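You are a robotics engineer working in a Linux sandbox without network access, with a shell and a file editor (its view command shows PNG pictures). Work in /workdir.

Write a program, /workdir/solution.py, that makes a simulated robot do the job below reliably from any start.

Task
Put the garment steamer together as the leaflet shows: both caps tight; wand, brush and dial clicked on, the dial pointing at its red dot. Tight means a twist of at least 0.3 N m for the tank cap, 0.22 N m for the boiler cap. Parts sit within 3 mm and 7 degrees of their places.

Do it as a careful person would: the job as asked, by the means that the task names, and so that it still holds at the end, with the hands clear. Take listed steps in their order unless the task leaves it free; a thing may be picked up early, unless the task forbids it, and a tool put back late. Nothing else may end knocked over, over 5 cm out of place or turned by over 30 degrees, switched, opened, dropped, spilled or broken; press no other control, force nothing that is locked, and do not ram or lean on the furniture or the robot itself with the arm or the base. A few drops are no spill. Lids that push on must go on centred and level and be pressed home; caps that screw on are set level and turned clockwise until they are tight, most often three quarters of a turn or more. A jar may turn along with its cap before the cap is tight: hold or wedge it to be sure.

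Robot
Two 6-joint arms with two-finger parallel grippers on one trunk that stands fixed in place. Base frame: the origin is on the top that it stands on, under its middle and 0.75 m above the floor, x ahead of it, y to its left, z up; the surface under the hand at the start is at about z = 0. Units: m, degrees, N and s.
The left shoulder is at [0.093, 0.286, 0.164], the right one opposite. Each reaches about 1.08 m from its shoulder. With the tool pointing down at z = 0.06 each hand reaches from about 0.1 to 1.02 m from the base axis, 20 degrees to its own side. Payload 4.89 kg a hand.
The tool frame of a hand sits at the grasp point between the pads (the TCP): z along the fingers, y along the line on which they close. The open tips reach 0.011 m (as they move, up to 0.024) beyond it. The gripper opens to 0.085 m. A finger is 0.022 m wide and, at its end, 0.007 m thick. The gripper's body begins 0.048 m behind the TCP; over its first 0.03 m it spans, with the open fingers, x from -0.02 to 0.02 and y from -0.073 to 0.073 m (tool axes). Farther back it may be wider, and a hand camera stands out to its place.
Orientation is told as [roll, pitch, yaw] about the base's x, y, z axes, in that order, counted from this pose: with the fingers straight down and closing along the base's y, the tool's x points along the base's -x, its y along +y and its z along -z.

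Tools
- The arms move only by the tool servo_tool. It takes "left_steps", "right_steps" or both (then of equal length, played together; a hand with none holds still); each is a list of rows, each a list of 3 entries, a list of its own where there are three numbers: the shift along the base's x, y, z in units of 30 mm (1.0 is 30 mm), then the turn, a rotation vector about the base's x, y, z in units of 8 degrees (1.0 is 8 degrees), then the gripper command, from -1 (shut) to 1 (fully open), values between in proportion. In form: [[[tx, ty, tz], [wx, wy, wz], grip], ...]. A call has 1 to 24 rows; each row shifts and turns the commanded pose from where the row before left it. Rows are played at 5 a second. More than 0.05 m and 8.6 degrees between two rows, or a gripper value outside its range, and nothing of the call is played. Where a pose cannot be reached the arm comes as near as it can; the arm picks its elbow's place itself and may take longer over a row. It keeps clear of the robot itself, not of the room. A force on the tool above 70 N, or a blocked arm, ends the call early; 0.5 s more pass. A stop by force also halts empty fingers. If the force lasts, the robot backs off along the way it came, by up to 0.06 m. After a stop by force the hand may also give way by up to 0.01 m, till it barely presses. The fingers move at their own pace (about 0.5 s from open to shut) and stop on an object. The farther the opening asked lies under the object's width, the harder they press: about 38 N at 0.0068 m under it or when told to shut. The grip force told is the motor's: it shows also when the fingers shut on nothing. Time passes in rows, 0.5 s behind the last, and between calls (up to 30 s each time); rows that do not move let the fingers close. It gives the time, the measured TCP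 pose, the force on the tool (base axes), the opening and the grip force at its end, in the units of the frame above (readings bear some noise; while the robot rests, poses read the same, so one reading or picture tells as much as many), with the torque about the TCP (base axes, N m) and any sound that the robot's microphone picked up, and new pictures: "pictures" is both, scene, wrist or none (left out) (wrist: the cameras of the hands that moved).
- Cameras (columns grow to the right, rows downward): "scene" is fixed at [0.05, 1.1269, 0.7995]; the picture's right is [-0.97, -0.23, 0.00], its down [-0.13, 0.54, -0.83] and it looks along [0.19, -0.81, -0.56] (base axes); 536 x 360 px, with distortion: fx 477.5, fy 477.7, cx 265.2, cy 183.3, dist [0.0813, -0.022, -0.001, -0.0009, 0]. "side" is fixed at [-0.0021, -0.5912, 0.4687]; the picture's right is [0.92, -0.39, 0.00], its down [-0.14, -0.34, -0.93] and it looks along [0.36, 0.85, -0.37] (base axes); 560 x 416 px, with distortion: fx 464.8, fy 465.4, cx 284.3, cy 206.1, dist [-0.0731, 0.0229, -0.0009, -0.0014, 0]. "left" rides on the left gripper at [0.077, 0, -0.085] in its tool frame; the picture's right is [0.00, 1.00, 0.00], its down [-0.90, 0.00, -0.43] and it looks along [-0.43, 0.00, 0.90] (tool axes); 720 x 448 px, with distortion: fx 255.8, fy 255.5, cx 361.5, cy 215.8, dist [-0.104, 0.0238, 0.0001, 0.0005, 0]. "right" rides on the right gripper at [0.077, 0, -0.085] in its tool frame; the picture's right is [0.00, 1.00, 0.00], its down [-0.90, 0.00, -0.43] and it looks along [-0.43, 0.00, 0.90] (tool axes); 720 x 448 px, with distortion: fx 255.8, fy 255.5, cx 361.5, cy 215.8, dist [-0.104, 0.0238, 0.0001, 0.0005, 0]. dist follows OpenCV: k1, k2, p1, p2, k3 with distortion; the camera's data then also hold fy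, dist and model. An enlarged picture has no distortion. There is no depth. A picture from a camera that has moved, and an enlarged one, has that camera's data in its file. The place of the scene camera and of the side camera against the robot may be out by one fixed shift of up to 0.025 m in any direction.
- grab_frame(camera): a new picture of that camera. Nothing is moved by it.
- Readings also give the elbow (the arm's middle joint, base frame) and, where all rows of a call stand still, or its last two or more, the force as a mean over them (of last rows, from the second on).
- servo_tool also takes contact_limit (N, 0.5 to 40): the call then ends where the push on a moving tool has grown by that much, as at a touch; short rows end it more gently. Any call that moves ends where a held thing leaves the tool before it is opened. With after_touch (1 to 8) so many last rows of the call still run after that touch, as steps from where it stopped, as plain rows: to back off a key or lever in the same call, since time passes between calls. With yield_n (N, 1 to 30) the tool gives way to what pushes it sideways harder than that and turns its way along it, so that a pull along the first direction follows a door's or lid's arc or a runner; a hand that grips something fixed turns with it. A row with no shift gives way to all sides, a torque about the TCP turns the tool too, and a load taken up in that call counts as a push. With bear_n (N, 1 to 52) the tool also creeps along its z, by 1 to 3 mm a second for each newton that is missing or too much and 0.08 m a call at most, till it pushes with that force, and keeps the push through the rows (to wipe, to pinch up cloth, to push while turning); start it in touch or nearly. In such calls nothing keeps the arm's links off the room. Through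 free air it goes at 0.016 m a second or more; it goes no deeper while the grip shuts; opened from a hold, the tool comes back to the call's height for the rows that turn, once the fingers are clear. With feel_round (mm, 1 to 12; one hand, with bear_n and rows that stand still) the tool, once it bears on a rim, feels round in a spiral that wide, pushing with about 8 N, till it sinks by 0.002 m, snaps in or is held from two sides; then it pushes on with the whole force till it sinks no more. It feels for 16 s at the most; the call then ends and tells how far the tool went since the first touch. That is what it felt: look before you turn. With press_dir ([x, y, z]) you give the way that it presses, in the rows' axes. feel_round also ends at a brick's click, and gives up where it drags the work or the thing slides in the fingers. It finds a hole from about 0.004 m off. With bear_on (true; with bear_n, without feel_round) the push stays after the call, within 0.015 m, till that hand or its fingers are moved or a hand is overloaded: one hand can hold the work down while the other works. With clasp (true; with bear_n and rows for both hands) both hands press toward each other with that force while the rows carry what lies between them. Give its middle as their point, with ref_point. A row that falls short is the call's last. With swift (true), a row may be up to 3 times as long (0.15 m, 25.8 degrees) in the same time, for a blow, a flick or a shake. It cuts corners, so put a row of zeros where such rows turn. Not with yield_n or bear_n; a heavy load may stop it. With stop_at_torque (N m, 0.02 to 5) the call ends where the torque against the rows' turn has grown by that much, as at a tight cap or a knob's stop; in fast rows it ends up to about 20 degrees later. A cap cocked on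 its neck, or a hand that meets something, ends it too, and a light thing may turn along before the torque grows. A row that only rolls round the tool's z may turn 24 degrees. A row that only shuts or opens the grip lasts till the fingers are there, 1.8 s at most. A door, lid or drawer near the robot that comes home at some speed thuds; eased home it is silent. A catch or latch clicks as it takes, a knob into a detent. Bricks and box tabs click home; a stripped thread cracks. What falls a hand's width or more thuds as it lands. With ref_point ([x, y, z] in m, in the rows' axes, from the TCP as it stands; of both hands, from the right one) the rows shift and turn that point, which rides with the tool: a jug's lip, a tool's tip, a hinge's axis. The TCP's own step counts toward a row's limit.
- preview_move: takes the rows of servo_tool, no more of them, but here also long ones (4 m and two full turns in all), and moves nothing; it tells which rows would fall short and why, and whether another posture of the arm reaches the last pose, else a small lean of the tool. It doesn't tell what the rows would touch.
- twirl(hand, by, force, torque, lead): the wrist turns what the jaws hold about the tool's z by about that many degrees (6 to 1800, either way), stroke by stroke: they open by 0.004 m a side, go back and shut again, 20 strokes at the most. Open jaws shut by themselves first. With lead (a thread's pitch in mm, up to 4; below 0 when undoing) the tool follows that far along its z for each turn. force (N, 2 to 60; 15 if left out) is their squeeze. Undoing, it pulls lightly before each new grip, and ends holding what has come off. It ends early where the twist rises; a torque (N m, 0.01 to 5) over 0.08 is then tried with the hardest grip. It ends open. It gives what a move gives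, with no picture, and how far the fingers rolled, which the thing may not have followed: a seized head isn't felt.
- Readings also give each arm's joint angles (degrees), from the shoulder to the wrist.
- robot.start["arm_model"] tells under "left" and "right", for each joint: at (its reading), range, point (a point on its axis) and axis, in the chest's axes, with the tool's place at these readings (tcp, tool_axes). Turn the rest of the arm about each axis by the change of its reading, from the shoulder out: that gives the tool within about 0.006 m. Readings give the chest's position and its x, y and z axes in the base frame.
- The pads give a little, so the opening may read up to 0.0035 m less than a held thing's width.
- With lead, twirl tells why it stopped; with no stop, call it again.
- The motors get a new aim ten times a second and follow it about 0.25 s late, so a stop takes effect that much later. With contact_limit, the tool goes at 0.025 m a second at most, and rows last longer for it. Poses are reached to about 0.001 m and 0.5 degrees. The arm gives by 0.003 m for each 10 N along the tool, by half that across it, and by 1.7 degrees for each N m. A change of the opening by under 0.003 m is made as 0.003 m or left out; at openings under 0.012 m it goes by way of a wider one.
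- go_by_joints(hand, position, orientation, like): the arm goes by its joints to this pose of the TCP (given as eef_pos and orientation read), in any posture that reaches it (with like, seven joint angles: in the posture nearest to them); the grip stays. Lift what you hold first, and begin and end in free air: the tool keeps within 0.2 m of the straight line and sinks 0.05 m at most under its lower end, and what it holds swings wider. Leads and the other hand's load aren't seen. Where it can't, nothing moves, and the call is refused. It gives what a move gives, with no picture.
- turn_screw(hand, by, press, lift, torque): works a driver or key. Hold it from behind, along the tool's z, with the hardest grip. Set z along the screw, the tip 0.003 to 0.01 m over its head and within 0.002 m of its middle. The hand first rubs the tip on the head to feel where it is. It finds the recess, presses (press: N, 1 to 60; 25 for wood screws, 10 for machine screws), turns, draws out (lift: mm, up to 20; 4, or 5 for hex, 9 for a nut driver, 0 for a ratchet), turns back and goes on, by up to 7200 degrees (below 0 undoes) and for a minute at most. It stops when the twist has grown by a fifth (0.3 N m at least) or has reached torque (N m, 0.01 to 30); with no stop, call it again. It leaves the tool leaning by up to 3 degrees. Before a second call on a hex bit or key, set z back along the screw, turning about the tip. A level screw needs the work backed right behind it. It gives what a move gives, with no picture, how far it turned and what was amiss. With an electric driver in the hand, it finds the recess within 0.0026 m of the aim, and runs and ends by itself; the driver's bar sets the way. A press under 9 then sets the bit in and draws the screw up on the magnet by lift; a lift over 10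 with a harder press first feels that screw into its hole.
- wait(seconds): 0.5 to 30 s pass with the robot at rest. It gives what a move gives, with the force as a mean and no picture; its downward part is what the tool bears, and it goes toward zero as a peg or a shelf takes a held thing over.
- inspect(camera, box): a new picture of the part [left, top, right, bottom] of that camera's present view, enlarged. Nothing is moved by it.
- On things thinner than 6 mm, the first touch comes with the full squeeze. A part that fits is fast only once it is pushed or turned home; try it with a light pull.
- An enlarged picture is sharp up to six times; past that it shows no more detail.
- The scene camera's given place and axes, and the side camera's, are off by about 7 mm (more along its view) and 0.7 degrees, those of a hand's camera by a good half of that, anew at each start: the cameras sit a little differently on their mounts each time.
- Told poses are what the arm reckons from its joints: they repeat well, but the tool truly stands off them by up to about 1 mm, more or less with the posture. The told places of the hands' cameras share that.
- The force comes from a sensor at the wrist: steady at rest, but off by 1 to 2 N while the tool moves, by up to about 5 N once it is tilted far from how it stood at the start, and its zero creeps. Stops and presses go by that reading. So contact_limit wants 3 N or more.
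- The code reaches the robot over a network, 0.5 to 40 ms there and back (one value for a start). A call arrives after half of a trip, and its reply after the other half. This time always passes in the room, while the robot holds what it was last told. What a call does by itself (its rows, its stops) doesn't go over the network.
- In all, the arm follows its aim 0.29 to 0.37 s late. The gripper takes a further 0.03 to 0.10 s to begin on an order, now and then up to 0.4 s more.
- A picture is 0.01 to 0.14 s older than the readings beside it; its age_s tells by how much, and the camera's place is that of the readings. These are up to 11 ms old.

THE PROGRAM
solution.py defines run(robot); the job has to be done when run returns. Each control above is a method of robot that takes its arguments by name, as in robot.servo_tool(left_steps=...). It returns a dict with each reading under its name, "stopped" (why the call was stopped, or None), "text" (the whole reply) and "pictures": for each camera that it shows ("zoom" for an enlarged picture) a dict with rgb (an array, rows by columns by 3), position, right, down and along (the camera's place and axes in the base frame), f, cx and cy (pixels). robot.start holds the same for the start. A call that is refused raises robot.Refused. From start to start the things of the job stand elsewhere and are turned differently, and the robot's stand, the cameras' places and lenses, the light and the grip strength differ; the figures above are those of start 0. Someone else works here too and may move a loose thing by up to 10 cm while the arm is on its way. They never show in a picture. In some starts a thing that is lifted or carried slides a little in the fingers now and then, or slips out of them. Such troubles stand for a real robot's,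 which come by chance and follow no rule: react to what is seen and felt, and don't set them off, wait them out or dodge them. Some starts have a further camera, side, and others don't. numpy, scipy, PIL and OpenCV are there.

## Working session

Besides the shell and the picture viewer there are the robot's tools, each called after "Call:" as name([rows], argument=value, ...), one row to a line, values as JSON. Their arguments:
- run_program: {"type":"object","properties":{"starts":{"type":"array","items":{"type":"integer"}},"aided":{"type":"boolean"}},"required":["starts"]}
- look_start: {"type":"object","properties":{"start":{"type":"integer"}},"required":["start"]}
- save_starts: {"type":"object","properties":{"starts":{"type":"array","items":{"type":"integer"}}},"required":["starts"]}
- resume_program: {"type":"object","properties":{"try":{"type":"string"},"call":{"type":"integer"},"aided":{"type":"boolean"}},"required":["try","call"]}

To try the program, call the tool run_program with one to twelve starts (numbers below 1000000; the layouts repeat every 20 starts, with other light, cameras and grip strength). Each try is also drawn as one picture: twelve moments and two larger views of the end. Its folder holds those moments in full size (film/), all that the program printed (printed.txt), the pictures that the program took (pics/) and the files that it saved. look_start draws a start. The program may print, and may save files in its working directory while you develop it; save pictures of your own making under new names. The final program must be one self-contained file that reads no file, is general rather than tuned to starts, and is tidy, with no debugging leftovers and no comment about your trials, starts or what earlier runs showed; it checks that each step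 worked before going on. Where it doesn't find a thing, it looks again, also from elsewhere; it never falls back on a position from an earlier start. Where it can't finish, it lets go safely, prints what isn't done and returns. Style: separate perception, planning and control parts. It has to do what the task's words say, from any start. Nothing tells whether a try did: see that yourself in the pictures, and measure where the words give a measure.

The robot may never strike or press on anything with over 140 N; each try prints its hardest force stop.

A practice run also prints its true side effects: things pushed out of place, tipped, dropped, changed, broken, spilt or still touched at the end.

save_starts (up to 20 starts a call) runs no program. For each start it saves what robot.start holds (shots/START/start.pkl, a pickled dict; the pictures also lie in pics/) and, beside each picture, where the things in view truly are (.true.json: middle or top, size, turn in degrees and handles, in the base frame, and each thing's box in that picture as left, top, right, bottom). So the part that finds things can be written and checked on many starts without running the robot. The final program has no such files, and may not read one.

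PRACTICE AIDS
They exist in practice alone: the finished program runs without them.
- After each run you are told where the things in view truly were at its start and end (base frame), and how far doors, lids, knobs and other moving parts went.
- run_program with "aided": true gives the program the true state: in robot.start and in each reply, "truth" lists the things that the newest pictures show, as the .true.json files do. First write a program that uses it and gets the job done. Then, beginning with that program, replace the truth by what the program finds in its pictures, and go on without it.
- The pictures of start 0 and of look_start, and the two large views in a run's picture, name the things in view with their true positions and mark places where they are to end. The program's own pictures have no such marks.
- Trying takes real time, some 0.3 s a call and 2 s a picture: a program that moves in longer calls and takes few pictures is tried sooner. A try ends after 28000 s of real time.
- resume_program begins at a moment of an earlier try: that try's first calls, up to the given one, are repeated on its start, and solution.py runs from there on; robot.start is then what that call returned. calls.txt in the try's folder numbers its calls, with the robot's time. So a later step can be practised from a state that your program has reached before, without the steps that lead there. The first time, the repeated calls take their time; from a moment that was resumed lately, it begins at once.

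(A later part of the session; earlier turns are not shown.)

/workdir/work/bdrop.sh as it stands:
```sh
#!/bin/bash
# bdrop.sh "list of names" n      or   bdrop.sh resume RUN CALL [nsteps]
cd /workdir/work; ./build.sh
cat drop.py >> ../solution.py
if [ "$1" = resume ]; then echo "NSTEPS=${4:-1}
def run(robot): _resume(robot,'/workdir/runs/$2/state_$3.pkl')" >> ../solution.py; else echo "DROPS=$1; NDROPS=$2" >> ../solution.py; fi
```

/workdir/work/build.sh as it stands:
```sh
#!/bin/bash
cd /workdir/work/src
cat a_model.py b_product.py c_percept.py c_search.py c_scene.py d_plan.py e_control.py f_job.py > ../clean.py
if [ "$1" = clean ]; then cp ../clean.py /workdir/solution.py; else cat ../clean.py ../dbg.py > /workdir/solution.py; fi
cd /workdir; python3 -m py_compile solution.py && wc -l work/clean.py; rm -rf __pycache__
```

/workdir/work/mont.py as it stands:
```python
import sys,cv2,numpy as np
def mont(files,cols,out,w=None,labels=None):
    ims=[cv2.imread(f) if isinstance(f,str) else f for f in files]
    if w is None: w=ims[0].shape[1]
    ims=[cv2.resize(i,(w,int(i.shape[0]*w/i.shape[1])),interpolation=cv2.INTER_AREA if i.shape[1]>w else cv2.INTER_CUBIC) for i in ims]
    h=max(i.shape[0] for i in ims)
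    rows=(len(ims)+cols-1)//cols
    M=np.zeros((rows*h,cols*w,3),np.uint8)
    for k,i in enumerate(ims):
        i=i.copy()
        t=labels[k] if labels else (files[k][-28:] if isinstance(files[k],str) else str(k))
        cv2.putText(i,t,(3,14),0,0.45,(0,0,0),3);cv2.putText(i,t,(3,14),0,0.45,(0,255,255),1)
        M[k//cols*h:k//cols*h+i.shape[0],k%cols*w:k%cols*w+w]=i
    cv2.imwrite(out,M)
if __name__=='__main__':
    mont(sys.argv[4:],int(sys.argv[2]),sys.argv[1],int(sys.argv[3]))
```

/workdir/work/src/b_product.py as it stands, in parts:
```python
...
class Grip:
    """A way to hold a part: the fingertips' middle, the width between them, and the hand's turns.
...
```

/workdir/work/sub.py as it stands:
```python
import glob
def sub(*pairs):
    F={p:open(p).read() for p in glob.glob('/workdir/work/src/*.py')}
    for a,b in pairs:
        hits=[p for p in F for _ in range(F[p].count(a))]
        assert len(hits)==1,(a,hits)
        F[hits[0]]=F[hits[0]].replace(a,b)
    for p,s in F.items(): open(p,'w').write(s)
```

Call:
resume_program(try="044_start138", call=57)

```text
start 138: the program crashed; ended at 119 s after 27 calls; force stops 0; side effects: none; picture: runs/055_start138/film.png
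truly, at the start (base frame, m): steamer base middle [0.311, 0.165, 0.036], turned -172.0 degrees; limescale trap middle [0.245, 0.328, 0.032], turned -90.0 degrees; seal ring middle [0.279, -0.052, 0.009], turned -30.0 degrees; water tank middle [0.415, 0.3, 0.045], turned -90.0 degrees; filter cartridge middle [0.33, 0.326, 0.039], turned -90.0 degrees; boiler cap middle [0.288, -0.12, 0.022], turned 0.0 degrees; steam dial middle [0.211, 0.282, 0.012], turned -140.0 degrees; tank cap middle [0.285, 0.28, 0.02], turned -90.0 degrees; steam wand middle [0.425, -0.1, 0.072], turned -90.0 degrees; fabric brush middle [0.357, -0.1, 0.013], turned -90.0 degrees; front flap middle [0.57, 0.533, 0.295], turned to 0.0 degrees (shut 0.0, open 90.0); front flap middle [0.575, 0.523, 0.379], turned to 0.0 degrees (shut 0.0, open 90.0); front flap middle [0.572, 0.537, 0.211], turned to 0.0 degrees (shut 0.0, open 90.0); front flap middle [0.579, 0.165, 0.127], turned to 0.0 degrees (shut 0.0, open 90.0); steamer leaflet middle [0.69, 0.108, 0.3], turned -90.0 degrees; mailer box lid middle [0.718, 0.533, 0.334], turned to -0.0 degrees (shut 0.0, open 112.0)
truly, at the end (base frame, m): steamer base middle [0.311, 0.165, 0.036], turned -172.0 degrees; limescale trap middle [0.3, 0.141, 0.06], turned -102.0 degrees; seal ring middle [0.279, -0.052, 0.009], turned -29.0 degrees; water tank middle [0.415, 0.3, 0.045], turned -90.0 degrees; filter cartridge middle [0.33, 0.326, 0.039], turned -90.0 degrees; boiler cap middle [0.288, -0.12, 0.022], turned 0.0 degrees; steam dial middle [0.211, 0.282, 0.012], turned -140.0 degrees; tank cap middle [0.285, 0.28, 0.02], turned -90.0 degrees; steam wand middle [0.425, -0.099, 0.072], turned -89.0 degrees; fabric brush middle [0.357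, -0.099, 0.013], turned -90.0 degrees; wand tray middle [0.325, -0.1, 0.011], turned -89.0 degrees; bagged black top middle [0.307, -0.334, 0.014], turned -92.0 degrees; bagged grey top middle [0.279, -0.341, 0.033], turned -91.0 degrees; bagged light blue top middle [0.279, -0.372, 0.048], turned -88.0 degrees; tank tray middle [0.325, 0.3, 0.012], turned -90.0 degrees; bagged rainbow top middle [0.335, -0.412, 0.065], turned -93.0 degrees
truly, parts that move: front flap turns from 0 (shut) to 90 (open) degrees: 0 at the start, 0 to 0 on the way, 0 at the end; front flap turns from 0 (shut) to 90 (open) degrees: 0 at the start, 0 to 0 on the way, 0 at the end; front flap turns from 0 (shut) to 90 (open) degrees: 0 at the start, 0 to 0 on the way, 0 at the end; front flap turns from 0 (shut) to 90 (open) degrees: 0 at the start, 0 to 0 on the way, 0 at the end; mailer box lid turns from 0 (shut) to 112 (open) degrees: -0 at the start, -0 to -0 on the way, -0 at the end; front flap turns from 0 (shut) to 90 (open) degrees: 0 at the start, 0 to 0 on the way, 0 at the end; front flap turns from 0 (shut) to 90 (open) degrees: 0 at the start, 0 to 0 on the way, 0 at the end; dust flap turns from 0 (shut) to 60 (open) degrees: 0 at the start, 0 to 0 on the way, 0 at the end
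touch [280.1 -50.9  25.4] [0.0, 0.0, -0.1] 48.6 0.1 F [-0.7, 0.5, 0.2] T [-0.07, -0.11, 0.01]  []
43 [280.2 -50.8  26.3] [-0.2, -0.1, -0.1] 42.9 1.5 F [-0.8, -1.2, 3.2] T [-0.06, -0.09, 0.0]  []
shut [280.2 -51.1  26.7] [-0.1, 0.0, -0.9] 41.9 41.3 F [-1.2, -0.4, 3.3] T [-0.02, 0.0, -0.7]  []
rock 0.0 [280.4 -50.6  25.8] [-1.6, -0.1, -0.7] 41.9 41.5 F [-6.6, -3.3, 41.4] T [-0.99, 0.2, 0.22]  []
rock 1.5 [280.6 -51.   26.3] [-0.2, -0.3, -0.6] 41.9 41.6 F [-7.9, -3.6, 47.3] T [-1.25, 0.19, -0.05]  []
rock 1.5 [280.9 -51.7  26.7] [1.1, -0.4, -0.8] 41.9 41.9 F [-5.7, -2.8, 45.5] T [-1.28, 0.1, -0.28]  []
rock 1.5 [280.7 -52.2  27.5] [2.9, -0.4, -0.4] 41.9 41.8 F [-6.3, -2.5, 45.7] T [-1.35, 0.15, -0.59]  []
rock 1.5 [281.  -52.7  28. ] [4.2, -0.4, -0.8] 41.9 41.7 F [-5.1, -0.4, 43.1] T [-1.1, 0.08, 0.06]  []
rock 1.5 [281.2 -53.   28.7] [5.7, -0.5, -0.5] 41.9 41.7 F [-5.0, -3.0, 44.6] T [-1.21, 0.19, -0.32]  []
rock 1.5 [281.3 -53.7  29.2] [7.3, -0.4, -0.6] 41.9 42.0 F [-6.1, -1.2, 45.6] T [-1.29, 0.11, -0.34]  []
rock 1.5 [281.4 -54.4  29.9] [9.0, -0.2, -0.6] 42.2 41.5 F [-6.9, -3.2, 47.0] T [-1.2, 0.09, -0.34]  []
Traceback (most recent call last):
  File "solution.py", line 1820, in run
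    arm.lift(.02);say('up');pic()
    ~~~~~~~~^^^^^
  File "solution.py", line 1367, in lift
    self.move(raised(self.aim, height), stride)
    ~~~~~~~~~^^^^^^^^^^^^^^^^^^^^^^^^^^^^^^^^^^
  File "solution.py", line 1362, in move
    raise Trouble("the arm fell short of its aim")
<run_path>.Trouble: the arm fell short of its aim
```

```bash
cd /workdir/work; python3 mont.py /tmp/m.png 4 360 ../runs/055_start138/pics/*zoom*.png; ls ../runs/055_start138/pics | tr '\n' ' '
```

```text
069_zoom.json 069_zoom.png 073_zoom.json 073_zoom.png 076_zoom.json 076_zoom.png 079_zoom.json 079_zoom.png 081_zoom.json 081_zoom.png 084_zoom.json 084_zoom.png 086_zoom.json 086_zoom.png 088_zoom.json 088_zoom.png 091_zoom.json 091_zoom.png 093_zoom.json 093_zoom.png 095_zoom.json 095_zoom.png 098_zoom.json 098_zoom.png 
```

View /tmp/m.png

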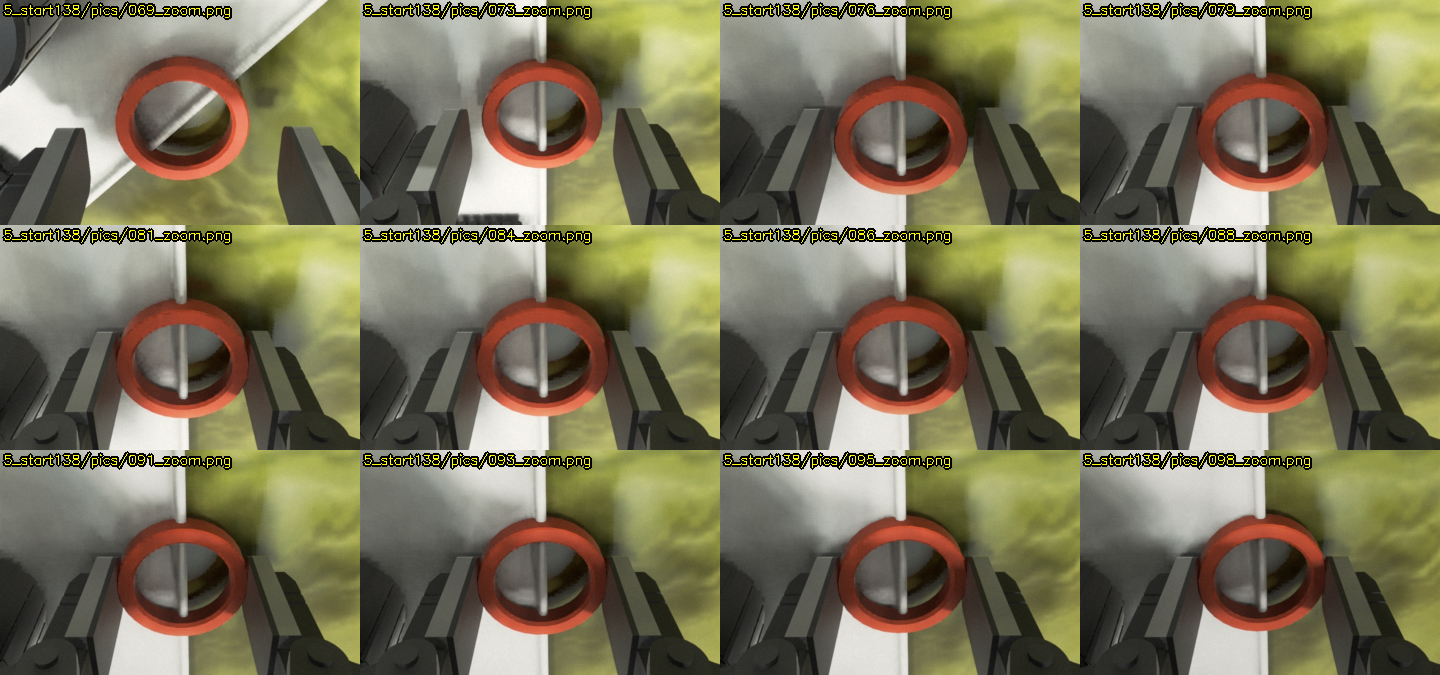

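```bash
cd /workdir/work; python3 mont.py /tmp/m.png 2 720 ../runs/055_start138/pics/{081,098}_zoom.png
```

```text
(no output)
```

View /tmp/m.png

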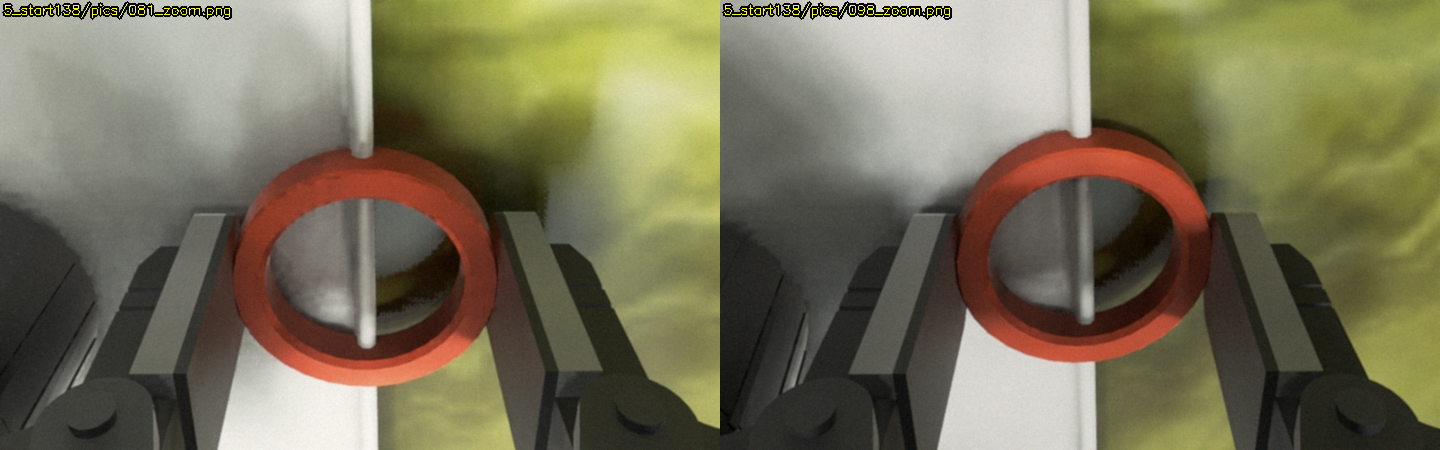

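```bash
cd /workdir/work; python3 - <<'E'
from sub import sub
sub(("""    pinches=[Grip((0, 0, 41), 56, turns=(90, 270)), *(Grip((0, y, 62), 56, turns=(90, 270)) for y in (-28, 28)),
             *(Grip((0, y, 35), 70, turns=(90, 270), endwise=True) for y in (-33, 33))],
""","""    pinches=[Grip((0, 0, 41), 56, turns=(90, 270)),
             *(Grip((0, y, 35), 70, turns=(90, 270), endwise=True) for y in (-33, 33))],
    end_pinches=[Grip((0, y, 55), 56, turns=(90, 270)) for y in (-28, 28)],
"""),
("""    pinches=[*(Grip((x, -4.5, 8.6), 48, turns=(0, 180)) for x in (0, -32, 32)),
             *(Grip((x, 0, 8.6), 17.3, turns=(0, 180), endwise=True) for x in (-34, 34))],
""","""    pinches=[Grip((0, -4.5, 8.6), 48, turns=(0, 180)),
             *(Grip((x, 0, 8.6), 17.3, turns=(0, 180), endwise=True) for x in (-34, 34))],
    end_pinches=[Grip((x, -4.5, 8.6), 48, turns=(0, 180)) for x in (-32, 32)],
"""),
("""    pinches: tuple = ()
""","""    pinches: tuple = ()
    end_pinches: tuple = ()
"""),
("""    It is fitted by its `grip`, from above; by its `pinches` it is turned over if it has fallen.
""","""    It is fitted by its `grip`, from above; by its `pinches` it is turned over if it has fallen,
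    and by its `end_pinches` it is taken out if its middle is hemmed in.
"""),
("""    holds = []
    for grip in (dataclasses.replace(grip, play=6) if awkward else grip for grip in part.pinches):
""","""    holds, narrow = [], [dataclasses.replace(grip, play=6) for grip in (*part.pinches, *part.end_pinches)]
    for grip in narrow if awkward else part.pinches:
"""))
E
./build.sh; time python3 t41.py "water tank,brush" 051_start151,051_start144;  ./bdrop.sh "['limescale trap','seal ring','boiler cap','dial','water tank','filter','tank cap','wand','brush']" 2; cp -r src src_v9
```

```text
1794 work/clean.py
051_start151 water tank 44 not plain: [(65, 200, 'p')]
051_start151 brush 42 not plain: [(30, 0, 'p'), (30, 20, 'p'), (30, 40, 'p'), (30, 60, 'p'), (30, 300, 'p'), (30, 320, 'p'), (30, 340, 'p')]
051_start144 water tank 44 not plain: [(65, 200, 'p')]
051_start144 brush 39 not plain: [(30, 0, 'p'), (30, 20, 'p'), (30, 40, 'p'), (30, 60, 'p'), (30, 300, 'p'), (30, 320, 'p'), (30, 340, 'p')]
1794 work/clean.py
real	0m21.224s
user	0m21.125s
sys	0m0.139s
```

Call:
run_program(starts=[101,102,103,104,105,106,107,111])

```text
start 101: the program ran to its end; ended at 653 s after 345 calls; force stops 0; side effects: none; picture: runs/056_start101/film.png
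truly, at the start (base frame, m): steamer base middle [0.322, 0.104, 0.036], turned 71.0 degrees; limescale trap middle [0.245, 0.328, 0.032], turned -90.0 degrees; seal ring middle [0.221, -0.084, 0.008], turned -92.0 degrees; water tank middle [0.415, 0.3, 0.045], turned -90.0 degrees; filter cartridge middle [0.33, 0.326, 0.039], turned -90.0 degrees; boiler cap middle [0.293, -0.086, 0.022], turned -92.0 degrees; steam dial middle [0.211, 0.282, 0.012], turned -140.0 degrees; tank cap middle [0.285, 0.28, 0.02], turned -90.0 degrees; steam wand middle [0.429, -0.089, 0.072], turned -92.0 degrees; fabric brush middle [0.361, -0.088, 0.013], turned -92.0 degrees; front flap middle [0.57, 0.533, 0.295], turned to 0.0 degrees (shut 0.0, open 90.0); front flap middle [0.572, 0.537, 0.211], turned to 0.0 degrees (shut 0.0, open 90.0); front flap middle [0.575, 0.523, 0.379], turned to 0.0 degrees (shut 0.0, open 90.0); steamer leaflet middle [0.69, 0.108, 0.3], turned -90.0 degrees; front flap middle [0.578, 0.54, 0.127], turned to 0.0 degrees (shut 0.0, open 90.0); front flap middle [0.569, 0.506, 0.462], turned to 0.0 degrees (shut 0.0, open 90.0)
truly, at the end (base frame, m): steamer base middle [0.382, 0.086, 0.036], turned 70.0 degrees; limescale trap middle [0.366, 0.107, 0.06], turned -107.0 degrees; seal ring middle [0.366, 0.107, 0.054], turned -70.0 degrees; water tank middle [0.362, 0.03, 0.091], turned 71.0 degrees; filter cartridge middle [0.362, 0.029, 0.112], turned -109.0 degrees; boiler cap middle [0.366, 0.107, 0.075], turned 77.0 degrees; steam dial middle [0.426, 0.118, 0.059], turned 70.0 degrees; tank cap middle [0.362, 0.03, 0.137], turned -63.0 degrees; steam wand middle [0.387, 0.163, 0.118], turned 70.0 degrees; fabric brush middle [0.391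, 0.162, 0.18], turned 70.0 degrees; front flap middle [0.579, 0.165, 0.127], turned to 0.0 degrees (shut 0.0, open 90.0); front flap middle [0.573, 0.166, 0.043], turned to 0.0 degrees (shut 0.0, open 90.0); steamer leaflet middle [0.69, 0.108, 0.3], turned -90.0 degrees; tank tray middle [0.325, 0.3, 0.012], turned -90.0 degrees; mailer box lid middle [0.728, 0.164, 0.166], turned to -0.0 degrees (shut 0.0, open 112.0); wand tray middle [0.329, -0.087, 0.011], turned -92.0 degrees
truly, parts that move: front flap turns from 0 (shut) to 90 (open) degrees: 0 at the start, 0 to 0 on the way, 0 at the end; front flap turns from 0 (shut) to 90 (open) degrees: 0 at the start, 0 to 0 on the way, 0 at the end; front flap turns from 0 (shut) to 90 (open) degrees: 0 at the start, 0 to 0 on the way, 0 at the end; front flap turns from 0 (shut) to 90 (open) degrees: 0 at the start, 0 to 0 on the way, 0 at the end; front flap turns from 0 (shut) to 90 (open) degrees: 0 at the start, 0 to 0 on the way, 0 at the end; front flap turns from 0 (shut) to 90 (open) degrees: 0 at the start, 0 to 0 on the way, 0 at the end; front flap turns from 0 (shut) to 90 (open) degrees: 0 at the start, 0 to 0 on the way, 0 at the end; front flap turns from 0 (shut) to 90 (open) degrees: 0 at the start, 0 to 0 on the way, 0 at the end
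78s #41 DROPPED limescale trap (240.4 221.4 47.8 yaw -3.2 tilt 0.1)
78s #41 limescale trap: it is not properly in the fingers
530s #272 DROPPED wand (420.3 68.3 139.0 yaw -10.1 tilt 0.2)
530s #272 wand: it is not properly in the fingers
653s #345 The steamer is put together.

start 102: the program ran to its end; ended at 398 s after 176 calls; force stops 0; side effects: none; picture: runs/056_start102/film.png
truly, at the start (base frame, m): steamer base middle [0.294, 0.108, 0.036], turned -108.0 degrees; limescale trap middle [0.245, 0.328, 0.032], turned -90.0 degrees; seal ring middle [0.217, -0.1, 0.008], turned -90.0 degrees; water tank middle [0.415, 0.3, 0.045], turned -90.0 degrees; filter cartridge middle [0.33, 0.326, 0.039], turned -90.0 degrees; boiler cap middle [0.289, -0.1, 0.022], turned -90.0 degrees; steam dial middle [0.211, 0.282, 0.012], turned -140.0 degrees; tank cap middle [0.285, 0.28, 0.02], turned -90.0 degrees; steam wand middle [0.425, -0.1, 0.072], turned -90.0 degrees; fabric brush middle [0.357, -0.1, 0.013], turned -90.0 degrees; steamer leaflet middle [0.69, 0.108, 0.3], turned -90.0 degrees; front flap middle [0.57, 0.533, 0.295], turned to 0.0 degrees (shut 0.0, open 90.0); front flap middle [0.575, 0.523, 0.379], turned to 0.0 degrees (shut 0.0, open 90.0); front flap middle [0.572, 0.537, 0.211], turned to 0.0 degrees (shut 0.0, open 90.0); dust flap middle [0.73, -0.003, 0.132], turned to 0.0 degrees (shut 0.0, open 60.0); front flap middle [0.569, 0.506, 0.462], turned to 0.0 degrees (shut 0.0, open 90.0)
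truly, at the end (base frame, m): steamer base middle [0.294, 0.108, 0.036], turned -108.0 degrees; limescale trap middle [0.129, 0.08, 0.012], turned -98.0 degrees; seal ring middle [0.217, -0.1, 0.008], turned -90.0 degrees; water tank middle [0.415, 0.3, 0.045], turned -90.0 degrees; filter cartridge middle [0.33, 0.326, 0.039], turned -90.0 degrees; boiler cap middle [0.289, -0.1, 0.022], turned -90.0 degrees; steam dial middle [0.211, 0.282, 0.012], turned -140.0 degrees; tank cap middle [0.285, 0.28, 0.02], turned -90.0 degrees; steam wand middle [0.425, -0.1, 0.072], turned -90.0 degrees; fabric brush middle [0.357, -0.1, 0.013], turned -90.0 degrees; wand tray middle [0.325, -0.1, 0.011], turned -90.0 degrees; bagged black top middle [0.307, -0.334, 0.011]; bagged grey top middle [0.278, -0.341, 0.031]; bagged light blue top middle [0.278, -0.372, 0.049]; bagged rainbow top middle [0.335, -0.417, 0.06], turned -94.0 degrees; bagged orange sweatshirt middle [0.535, -0.33, 0.023], turned -93.0 degrees
truly, parts that move: front flap turns from 0 (shut) to 90 (open) degrees: 0 at the start, 0 to 0 on the way, 0 at the end; front flap turns from 0 (shut) to 90 (open) degrees: 0 at the start, 0 to 0 on the way, 0 at the end; front flap turns from 0 (shut) to 90 (open) degrees: 0 at the start, 0 to 0 on the way, 0 at the end; dust flap turns from 0 (shut) to 60 (open) degrees: 0 at the start, 0 to 0 on the way, 0 at the end; front flap turns from 0 (shut) to 90 (open) degrees: 0 at the start, 0 to 0 on the way, 0 at the end; front flap turns from 0 (shut) to 90 (open) degrees: 0 at the start, 0 to 0 on the way, 0 at the end; front flap turns from 0 (shut) to 90 (open) degrees: 0 at the start, 0 to 0 on the way, 0 at the end; front flap turns from 0 (shut) to 90 (open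) degrees: 0 at the start, 0 to 0 on the way, 0 at the end
78s #41 DROPPED limescale trap (236.4 127.4 76.8 yaw -13.5 tilt 0.1)
78s #41 limescale trap: it is not properly in the fingers
143s #69 limescale trap: it is not properly in the fingers
208s #96 limescale trap: it is not properly in the fingers
272s #124 limescale trap: it is not properly in the fingers
331s #147 limescale trap: it is not properly in the fingers
395s #174 limescale trap: it is not properly in the fingers
397s #175 Stopped: gave up on the limescale trap
398s #176 Not done: limescale trap, seal ring, boiler cap, dial, water tank, filter, tank cap, wand, brush

start 103: the program ran to its end; ended at 645 s after 210 calls; force stops 0; side effects: none; picture: runs/056_start103/film.png
truly, at the start (base frame, m): steamer base middle [0.204, 0.108, 0.036], turned 23.0 degrees; limescale trap middle [0.245, 0.328, 0.032], turned -90.0 degrees; seal ring middle [0.224, -0.094, 0.008], turned -176.0 degrees; water tank middle [0.415, 0.3, 0.045], turned -90.0 degrees; filter cartridge middle [0.33, 0.326, 0.039], turned -90.0 degrees; boiler cap middle [0.291, -0.052, 0.022], turned -17.0 degrees; steam dial middle [0.211, 0.282, 0.012], turned -140.0 degrees; tank cap middle [0.285, 0.28, 0.02], turned -90.0 degrees; steam wand middle [0.433, -0.088, 0.072], turned -94.0 degrees; fabric brush middle [0.364, -0.083, 0.013], turned -94.0 degrees; front flap middle [0.57, 0.533, 0.295], turned to 0.0 degrees (shut 0.0, open 90.0); front flap middle [0.572, 0.537, 0.211], turned to 0.0 degrees (shut 0.0, open 90.0); front flap middle [0.575, 0.523, 0.379], turned to 0.0 degrees (shut 0.0, open 90.0); front flap middle [0.578, 0.54, 0.127], turned to 0.0 degrees (shut 0.0, open 90.0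); steamer leaflet middle [0.69, 0.108, 0.3], turned -90.0 degrees; front flap middle [0.569, 0.506, 0.462], turned to 0.0 degrees (shut 0.0, open 90.0)
truly, at the end (base frame, m): steamer base middle [0.204, 0.108, 0.036], turned 23.0 degrees; limescale trap middle [0.225, 0.215, 0.012], turned 78.0 degrees; seal ring middle [0.224, -0.094, 0.008], turned -176.0 degrees; water tank middle [0.415, 0.3, 0.045], turned -90.0 degrees; filter cartridge middle [0.33, 0.326, 0.039], turned -90.0 degrees; boiler cap middle [0.291, -0.052, 0.022], turned -17.0 degrees; steam dial middle [0.211, 0.282, 0.012], turned -140.0 degrees; tank cap middle [0.285, 0.28, 0.02], turned -90.0 degrees; steam wand middle [0.433, -0.088, 0.072], turned -94.0 degrees; fabric brush middle [0.364, -0.083, 0.013], turned -94.0 degrees; front flap middle [0.569, 0.506, 0.462], turned to 0.0 degrees (shut 0.0, open 90.0); front flap middle [0.575, 0.523, 0.379], turned to 0.0 degrees (shut 0.0, open 90.0); front flap middle [0.579, 0.165, 0.127], turned to 0.0 degrees (shut 0.0, open 90.0); front flap middle [0.57, 0.533, 0.295], turned to 0.0 degrees (shut 0.0, open 90.0); steamer leaflet middle [0.69, 0.108, 0.3], turned -90.0 degrees; front flap middle [0.572, 0.537, 0.211], turned to 0.0 degrees (shut 0.0, open 90.0)
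truly, parts that move: front flap turns from 0 (shut) to 90 (open) degrees: 0 at the start, 0 to 0 on the way, 0 at the end; front flap turns from 0 (shut) to 90 (open) degrees: 0 at the start, 0 to 0 on the way, 0 at the end; front flap turns from 0 (shut) to 90 (open) degrees: 0 at the start, 0 to 0 on the way, 0 at the end; front flap turns from 0 (shut) to 90 (open) degrees: 0 at the start, 0 to 0 on the way, 0 at the end; front flap turns from 0 (shut) to 90 (open) degrees: 0 at the start, 0 to 0 on the way, 0 at the end; front flap turns from 0 (shut) to 90 (open) degrees: 0 at the start, 0 to 0 on the way, 0 at the end; front flap turns from 0 (shut) to 90 (open) degrees: 0 at the start, 0 to 0 on the way, 0 at the end; dust flap turns from 0 (shut) to 60 (open) degrees: 0 at the start, 0 to 0 on the way, 0 at the end
78s #41 DROPPED limescale trap (190.7 230.4 87.5 yaw -3.1 tilt 0.3)
78s #41 limescale trap: it is not properly in the fingers
145s #68 limescale trap: the limescale trap is nowhere to be seen
239s #95 limescale trap: the limescale trap is nowhere to be seen
333s #122 limescale trap: the limescale trap is nowhere to be seen
427s #149 limescale trap: the limescale trap is nowhere to be seen
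611s #208 limescale trap: the limescale trap is nowhere to be seen
644s #209 Stopped: gave up on the limescale trap
645s #210 Not done: limescale trap, seal ring, boiler cap, dial, water tank, filter, tank cap, wand, brush

start 104: the program ran to its end; ended at 431 s after 199 calls; force stops 0; side effects: none; picture: runs/056_start104/film.png
truly, at the start (base frame, m): steamer base middle [0.304, 0.106, 0.036], turned -64.0 degrees; limescale trap middle [0.245, 0.328, 0.032], turned -90.0 degrees; seal ring middle [0.225, -0.084, 0.008], turned -89.0 degrees; water tank middle [0.415, 0.3, 0.045], turned -90.0 degrees; filter cartridge middle [0.33, 0.326, 0.039], turned -90.0 degrees; boiler cap middle [0.297, -0.083, 0.022], turned -89.0 degrees; steam dial middle [0.211, 0.282, 0.012], turned -140.0 degrees; tank cap middle [0.285, 0.28, 0.02], turned -90.0 degrees; steam wand middle [0.433, -0.081, 0.072], turned -89.0 degrees; fabric brush middle [0.364, -0.082, 0.013], turned -89.0 degrees; front flap middle [0.575, 0.523, 0.379], turned to 0.0 degrees (shut 0.0, open 90.0); front flap middle [0.57, 0.533, 0.295], turned to 0.0 degrees (shut 0.0, open 90.0); front flap middle [0.569, 0.506, 0.462], turned to 0.0 degrees (shut 0.0, open 90.0); steamer leaflet middle [0.69, 0.108, 0.3], turned -90.0 degrees; front flap middle [0.572, 0.537, 0.211], turned to 0.0 degrees (shut 0.0, open 90.0); front flap middle [0.579, 0.165, 0.127], turned to 0.0 degrees (shut 0.0, open 90.0)
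truly, at the end (base frame, m): steamer base middle [0.304, 0.105, 0.036], turned -65.0 degrees; limescale trap middle [0.329, 0.102, 0.06], turned -105.0 degrees; seal ring middle [0.33, 0.101, 0.054], turned -104.0 degrees; water tank middle [0.415, 0.3, 0.045], turned -90.0 degrees; filter cartridge middle [0.33, 0.326, 0.039], turned -90.0 degrees; boiler cap middle [0.33, 0.101, 0.075], turned 98.0 degrees; steam dial middle [0.279, 0.168, 0.058], turned -84.0 degrees; tank cap middle [0.285, 0.28, 0.02], turned -90.0 degrees; steam wand middle [0.433, -0.081, 0.072], turned -89.0 degrees; fabric brush middle [0.364, -0.082, 0.013], turned -89.0 degrees; tank tray middle [0.325, 0.3, 0.012], turned -90.0 degrees; front flap middle [0.579, 0.165, 0.127], turned to 0.0 degrees (shut 0.0, open 90.0); front flap middle [0.573, 0.166, 0.043], turned to 0.0 degrees (shut 0.0, open 90.0); wand tray middle [0.333, -0.082, 0.011], turned -89.0 degrees; steamer leaflet middle [0.69, 0.108, 0.3], turned -90.0 degrees; mailer box lid middle [0.728, 0.164, 0.166], turned to -0.0 degrees (shut 0.0, open 112.0)
truly, parts that move: front flap turns from 0 (shut) to 90 (open) degrees: 0 at the start, 0 to 0 on the way, 0 at the end; front flap turns from 0 (shut) to 90 (open) degrees: 0 at the start, 0 to 0 on the way, 0 at the end; front flap turns from 0 (shut) to 90 (open) degrees: 0 at the start, 0 to 0 on the way, 0 at the end; front flap turns from 0 (shut) to 90 (open) degrees: 0 at the start, 0 to 0 on the way, 0 at the end; front flap turns from 0 (shut) to 90 (open) degrees: 0 at the start, 0 to 0 on the way, 0 at the end; front flap turns from 0 (shut) to 90 (open) degrees: 0 at the start, 0 to 0 on the way, 0 at the end; front flap turns from 0 (shut) to 90 (open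) degrees: 0 at the start, 0 to 0 on the way, 0 at the end; dust flap turns from 0 (shut) to 60 (open) degrees: 0 at the start, 0 to 0 on the way, 0 at the end
120s #76 seal ring: stopped in row 5 (right hand): the held thing left the tool; the commanded pose is now the measured one
180s #101 seal ring: the fingers missed it
194s #112 seal ring: the fingers missed it
360s #168 DROPPED dial (275.4 173.2 115.4 yaw -86.3 tilt 0.1)
360s #168 dial: it is not properly in the fingers
406s #185 dial: it cannot be reached
411s #188 dial: it cannot be reached
416s #191 dial: it cannot be reached
421s #194 dial: it cannot be reached
426s #197 dial: it cannot be reached
430s #198 Stopped: gave up on the dial
431s #199 Not done: dial, water tank, filter, tank cap, wand, brush

start 105: the program ran to its end; ended at 664 s after 364 calls; force stops 0; side effects: none; picture: runs/056_start105/film.png
truly, at the start (base frame, m): steamer base middle [0.242, 0.126, 0.036], turned -179.0 degrees; limescale trap middle [0.245, 0.328, 0.032], turned -90.0 degrees; seal ring middle [0.227, -0.088, 0.008], turned -93.0 degrees; water tank middle [0.415, 0.3, 0.045], turned -90.0 degrees; filter cartridge middle [0.33, 0.326, 0.039], turned -90.0 degrees; boiler cap middle [0.298, -0.075, 0.022], turned -93.0 degrees; steam dial middle [0.211, 0.282, 0.012], turned -140.0 degrees; tank cap middle [0.285, 0.28, 0.02], turned -90.0 degrees; steam wand middle [0.434, -0.097, 0.072], turned -93.0 degrees; fabric brush middle [0.366, -0.094, 0.013], turned -93.0 degrees; front flap middle [0.57, 0.533, 0.295], turned to 0.0 degrees (shut 0.0, open 90.0); front flap middle [0.575, 0.523, 0.379], turned to 0.0 degrees (shut 0.0, open 90.0); front flap middle [0.572, 0.537, 0.211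], turned to 0.0 degrees (shut 0.0, open 90.0); front flap middle [0.569, 0.506, 0.462], turned to 0.0 degrees (shut 0.0, open 90.0); steamer leaflet middle [0.698, 0.104, 0.3], turned -90.0 degrees; front flap middle [0.578, 0.54, 0.127], turned to 0.0 degrees (shut 0.0, open 90.0)
truly, at the end (base frame, m): steamer base middle [0.241, 0.127, 0.036], turned 177.0 degrees; limescale trap middle [0.227, 0.106, 0.06], turned -114.0 degrees; seal ring middle [0.226, 0.106, 0.054], turned -83.0 degrees; water tank middle [0.3, 0.125, 0.091], turned 177.0 degrees; filter cartridge middle [0.3, 0.124, 0.112], turned -104.0 degrees; boiler cap middle [0.226, 0.106, 0.075], turned 108.0 degrees; steam dial middle [0.198, 0.159, 0.059], turned 177.0 degrees; tank cap middle [0.3, 0.125, 0.137], turned -165.0 degrees; steam wand middle [0.166, 0.109, 0.118], turned 177.0 degrees; fabric brush middle [0.166, 0.113, 0.18], turned 177.0 degrees; tank tray middle [0.325, 0.3, 0.012], turned -90.0 degrees; wand tray middle [0.335, -0.092, 0.011], turned -93.0 degrees
truly, parts that move: front flap turns from 0 (shut) to 90 (open) degrees: 0 at the start, 0 to 0 on the way, 0 at the end; front flap turns from 0 (shut) to 90 (open) degrees: 0 at the start, 0 to 0 on the way, 0 at the end; front flap turns from 0 (shut) to 90 (open) degrees: 0 at the start, 0 to 0 on the way, 0 at the end; front flap turns from 0 (shut) to 90 (open) degrees: 0 at the start, 0 to 0 on the way, 0 at the end; front flap turns from 0 (shut) to 90 (open) degrees: 0 at the start, 0 to 0 on the way, 0 at the end; front flap turns from 0 (shut) to 90 (open) degrees: 0 at the start, 0 to 0 on the way, 0 at the end; front flap turns from 0 (shut) to 90 (open) degrees: 0 at the start, 0 to 0 on the way,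 0 at the end; front flap turns from 0 (shut) to 90 (open) degrees: 0 at the start, 0 to 0 on the way, 0 at the end
76s #41 DROPPED limescale trap (211.2 229.6 87.9 yaw -3.5 tilt 0.4)
76s #41 limescale trap: it is not properly in the fingers
489s #254 DROPPED wand (355.1 -13.7 138.9 yaw -129.4 tilt 0.3)
489s #254 wand: it is not properly in the fingers
664s #364 The steamer is put together.

start 106: the program ran to its end; ended at 755 s after 379 calls; force stops 0; side effects: none; picture: runs/056_start106/film.png
truly, at the start (base frame, m): steamer base middle [0.306, 0.1, 0.036], turned -57.0 degrees; limescale trap middle [0.245, 0.328, 0.032], turned -90.0 degrees; seal ring middle [0.217, -0.1, 0.008], turned -90.0 degrees; water tank middle [0.415, 0.3, 0.045], turned -90.0 degrees; filter cartridge middle [0.33, 0.326, 0.039], turned -90.0 degrees; boiler cap middle [0.289, -0.1, 0.022], turned -90.0 degrees; steam dial middle [0.211, 0.282, 0.012], turned -140.0 degrees; tank cap middle [0.285, 0.28, 0.02], turned -90.0 degrees; steam wand middle [0.425, -0.1, 0.072], turned -90.0 degrees; fabric brush middle [0.357, -0.1, 0.013], turned -90.0 degrees; front flap middle [0.575, 0.523, 0.379], turned to 0.0 degrees (shut 0.0, open 90.0); front flap middle [0.569, 0.506, 0.462], turned to 0.0 degrees (shut 0.0, open 90.0); front flap middle [0.57, 0.533, 0.295], turned to 0.0 degrees (shut 0.0, open 90.0); steamer leaflet middle [0.69, 0.108, 0.3], turned -90.0 degrees; front flap middle [0.572, 0.537, 0.211], turned to 0.0 degrees (shut 0.0, open 90.0); front flap middle [0.569, 0.498, 0.546], turned to 0.0 degrees (shut 0.0, open 90.0)
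truly, at the end (base frame, m): steamer base middle [0.306, 0.101, 0.036], turned -57.0 degrees; limescale trap middle [0.331, 0.101, 0.06], turned -64.0 degrees; seal ring middle [0.333, 0.101, 0.054], turned -126.0 degrees; water tank middle [0.415, 0.3, 0.045], turned -90.0 degrees; filter cartridge middle [0.33, 0.326, 0.039], turned -90.0 degrees; boiler cap middle [0.217, -0.1, 0.022], turned 150.0 degrees; steam dial middle [0.211, 0.282, 0.012], turned -140.0 degrees; tank cap middle [0.285, 0.28, 0.02], turned -90.0 degrees; steam wand middle [0.425, -0.1, 0.072], turned -90.0 degrees; fabric brush middle [0.357, -0.1, 0.013], turned -90.0 degrees; wand tray middle [0.325, -0.1, 0.011], turned -90.0 degrees; bagged grey top middle [0.279, -0.341, 0.033], turned -91.0 degrees; bagged black top middle [0.307, -0.334, 0.014], turned -92.0 degrees; bagged light blue top middle [0.279, -0.372, 0.048], turned -88.0 degrees; bagged rainbow top middle [0.335, -0.412, 0.065], turned -93.0 degrees; bagged orange sweatshirt middle [0.536, -0.33, 0.025], turned -93.0 degrees
truly, parts that move: front flap turns from 0 (shut) to 90 (open) degrees: 0 at the start, 0 to 0 on the way, 0 at the end; front flap turns from 0 (shut) to 90 (open) degrees: 0 at the start, 0 to 0 on the way, 0 at the end; front flap turns from 0 (shut) to 90 (open) degrees: 0 at the start, 0 to 0 on the way, 0 at the end; front flap turns from 0 (shut) to 90 (open) degrees: 0 at the start, 0 to 0 on the way, 0 at the end; front flap turns from 0 (shut) to 90 (open) degrees: 0 at the start, 0 to 0 on the way, 0 at the end; front flap turns from 0 (shut) to 90 (open) degrees: 0 at the start, 0 to 0 on the way, 0 at the end; front flap turns from 0 (shut) to 90 (open) degrees: 0 at the start, 0 to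 0 on the way, 0 at the end; dust flap turns from 0 (shut) to 60 (open) degrees: 0 at the start, 0 to 0 on the way, 0 at the end
140s #91 DROPPED boiler cap (272.3 28.7 95.1 yaw 52.1 tilt 0.4)
140s #91 boiler cap: it is not properly in the fingers
334s #183 boiler cap: it does not go on
436s #231 boiler cap: it does not go on
538s #277 boiler cap: it does not go on
638s #323 boiler cap: it does not go on
739s #369 boiler cap: it does not go on
741s #370 Stopped: gave up on the boiler cap
754s #379 Not done: boiler cap, dial, water tank, filter, tank cap, wand, brush

start 107: the program ran to its end; ended at 845 s after 350 calls; force stops 0; side effects: none; picture: runs/056_start107/film.png
truly, at the start (base frame, m): steamer base middle [0.223, 0.058, 0.036], turned -177.0 degrees; limescale trap middle [0.245, 0.278, 0.032], turned -90.0 degrees; seal ring middle [0.223, -0.127, 0.008], turned -91.0 degrees; water tank middle [0.415, 0.25, 0.045], turned -90.0 degrees; filter cartridge middle [0.33, 0.276, 0.039], turned -90.0 degrees; boiler cap middle [0.295, -0.127, 0.022], turned -91.0 degrees; steam dial middle [0.211, 0.232, 0.012], turned -140.0 degrees; tank cap middle [0.285, 0.23, 0.02], turned -90.0 degrees; steam wand middle [0.431, -0.129, 0.072], turned -91.0 degrees; fabric brush middle [0.363, -0.128, 0.013], turned -91.0 degrees; front flap middle [0.57, 0.483, 0.295], turned to 0.0 degrees (shut 0.0, open 90.0); front flap middle [0.572, 0.487, 0.211], turned to 0.0 degrees (shut 0.0, open 90.0); front flap middle [0.575, 0.473, 0.379], turned to 0.0 degrees (shut 0.0, open 90.0); steamer leaflet middle [0.69, 0.058, 0.3], turned -90.0 degrees; front flap middle [0.578, 0.49, 0.127], turned to 0.0 degrees (shut 0.0, open 90.0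); dust flap middle [0.73, -0.053, 0.132], turned to 0.0 degrees (shut 0.0, open 60.0)
truly, at the end (base frame, m): steamer base middle [0.223, 0.056, 0.036], turned -179.0 degrees; limescale trap middle [0.209, 0.034, 0.06], turned -99.0 degrees; seal ring middle [0.209, 0.034, 0.054], turned -79.0 degrees; water tank middle [0.415, 0.25, 0.045], turned -90.0 degrees; filter cartridge middle [0.33, 0.276, 0.039], turned -90.0 degrees; boiler cap middle [0.209, 0.034, 0.075], turned -38.0 degrees; steam dial middle [0.233, 0.127, 0.015], turned -179.0 degrees; tank cap middle [0.285, 0.23, 0.02], turned -90.0 degrees; steam wand middle [0.431, -0.129, 0.072], turned -91.0 degrees; fabric brush middle [0.363, -0.128, 0.013], turned -91.0 degrees; wand tray middle [0.331, -0.128, 0.011], turned -91.0 degrees; steamer leaflet middle [0.69, 0.058, 0.3], turned -90.0 degrees; bagged orange sweatshirt middle [0.536, -0.38, 0.025], turned -93.0 degrees; front flap middle [0.579, 0.115, 0.127], turned to 0.0 degrees (shut 0.0, open 90.0); bagged black top middle [0.307, -0.384, 0.014], turned -92.0 degrees; ribbon middle [0.66, -0.125, 0.001], its own corners [[0.726, -0.096, 0.001], [0.725, -0.148, 0.001], [0.72, -0.165, 0.001], [0.728, -0.114, 0.001]], 100% lying open
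truly, parts that move: front flap turns from 0 (shut) to 90 (open) degrees: 0 at the start, 0 to 0 on the way, 0 at the end; front flap turns from 0 (shut) to 90 (open) degrees: 0 at the start, 0 to 0 on the way, 0 at the end; front flap turns from 0 (shut) to 90 (open) degrees: 0 at the start, 0 to 0 on the way, 0 at the end; front flap turns from 0 (shut) to 90 (open) degrees: 0 at the start, 0 to 0 on the way, 0 at the end; dust flap turns from 0 (shut) to 60 (open) degrees: 0 at the start, 0 to 0 on the way, 0 at the end; front flap turns from 0 (shut) to 90 (open) degrees: 0 at the start, 0 to 0 on the way, 0 at the end; front flap turns from 0 (shut) to 90 (open) degrees: 0 at the start, 0 to 0 on the way, 0 at the end; front flap turns from 0 (shut) to 90 (open) degrees: 0 at the start, 0 to 0 on the way, 0 at the end
240s #117 DROPPED dial (232.8 114.5 115.4 yaw -164.2 tilt 0.4)
240s #117 dial: it is not properly in the fingers
370s #166 dial: it is not where it seemed to be
491s #215 dial: it is not where it seemed to be
619s #264 dial: it is not where it seemed to be
745s #313 dial: it cannot be reached
842s #348 dial: it is not where it seemed to be
844s #349 Stopped: gave up on the dial
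845s #350 Not done: dial, water tank, filter, tank cap, wand, brush

start 111: the program ran to its end; ended at 595 s after 192 calls; force stops 0; side effects: none; picture: runs/056_start111/film.png
truly, at the start (base frame, m): steamer base middle [0.206, 0.009, 0.036], turned 173.0 degrees; limescale trap middle [0.245, 0.228, 0.032], turned -90.0 degrees; seal ring middle [0.224, -0.187, 0.008], turned -90.0 degrees; water tank middle [0.415, 0.2, 0.045], turned -90.0 degrees; filter cartridge middle [0.33, 0.226, 0.039], turned -90.0 degrees; boiler cap middle [0.296, -0.188, 0.022], turned -90.0 degrees; steam dial middle [0.211, 0.182, 0.012], turned -140.0 degrees; tank cap middle [0.285, 0.18, 0.02], turned -90.0 degrees; steam wand middle [0.432, -0.188, 0.072], turned -90.0 degrees; fabric brush middle [0.364, -0.188, 0.013], turned -90.0 degrees; front flap middle [0.575, 0.423, 0.379], turned to 0.0 degrees (shut 0.0, open 90.0); front flap middle [0.569, 0.406, 0.462], turned to 0.0 degrees (shut 0.0, open 90.0); front flap middle [0.57, 0.433, 0.295], turned to 0.0 degrees (shut 0.0, open 90.0); front flap middle [0.569, 0.398, 0.546], turned to 0.0 degrees (shut 0.0, open 90.0); front flap middle [0.572, 0.437, 0.211], turned to 0.0 degrees (shut 0.0, open 90.0); mailer box middle [0.723, 0.421, 0.377], turned -91.0 degrees
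truly, at the end (base frame, m): steamer base middle [0.206, 0.009, 0.036], turned 173.0 degrees; limescale trap middle [0.222, 0.122, 0.012], turned -147.0 degrees; seal ring middle [0.224, -0.187, 0.008], turned -90.0 degrees; water tank middle [0.415, 0.2, 0.045], turned -90.0 degrees; filter cartridge middle [0.33, 0.226, 0.039], turned -90.0 degrees; boiler cap middle [0.296, -0.188, 0.022], turned -90.0 degrees; steam dial middle [0.211, 0.182, 0.012], turned -140.0 degrees; tank cap middle [0.29, 0.21, 0.02], turned -89.0 degrees; steam wand middle [0.432, -0.188, 0.072], turned -90.0 degrees; fabric brush middle [0.364, -0.188, 0.013], turned -90.0 degrees; tank tray middle [0.325, 0.2, 0.012], turned -90.0 degrees; bagged navy top middle [0.317, 0.427, 0.032], turned -88.0 degrees; bagged checked shirt middle [0.372, 0.441, 0.013], turned -89.0 degrees; front flap middle [0.579, 0.065, 0.127], turned to 0.0 degrees (shut 0.0, open 90.0); front flap middle [0.573, 0.066, 0.043], turned to 0.0 degrees (shut 0.0, open 90.0); front flap middle [0.572, 0.437, 0.211], turned to 0.0 degrees (shut 0.0, open 90.0)
truly, parts that move: front flap turns from 0 (shut) to 90 (open) degrees: 0 at the start, 0 to 0 on the way, 0 at the end; front flap turns from 0 (shut) to 90 (open) degrees: 0 at the start, 0 to 0 on the way, 0 at the end; front flap turns from 0 (shut) to 90 (open) degrees: 0 at the start, 0 to 0 on the way, 0 at the end; front flap turns from 0 (shut) to 90 (open) degrees: 0 at the start, 0 to 0 on the way, 0 at the end; front flap turns from 0 (shut) to 90 (open) degrees: 0 at the start, 0 to 0 on the way, 0 at the end; front flap turns from 0 (shut) to 90 (open) degrees: 0 at the start, 0 to 0 on the way, 0 at the end; front flap turns from 0 (shut)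 to 90 (open) degrees: 0 at the start, 0 to 0 on the way, 0 at the end; front flap turns from 0 (shut) to 90 (open) degrees: 0 at the start, 0 to 0 on the way, 0 at the end
76s #41 DROPPED limescale trap (214.7 165.0 87.2 yaw -1.3 tilt 0.0)
76s #41 limescale trap: it is not properly in the fingers
193s #85 limescale trap: the limescale trap is nowhere to be seen
287s #112 limescale trap: the limescale trap is nowhere to be seen
381s #139 limescale trap: the limescale trap is nowhere to be seen
475s #166 limescale trap: the limescale trap is nowhere to be seen
591s #190 limescale trap: it has moved
594s #191 Stopped: gave up on the limescale trap
595s #192 Not done: limescale trap, seal ring, boiler cap, dial, water tank, filter, tank cap, wand, brush
```

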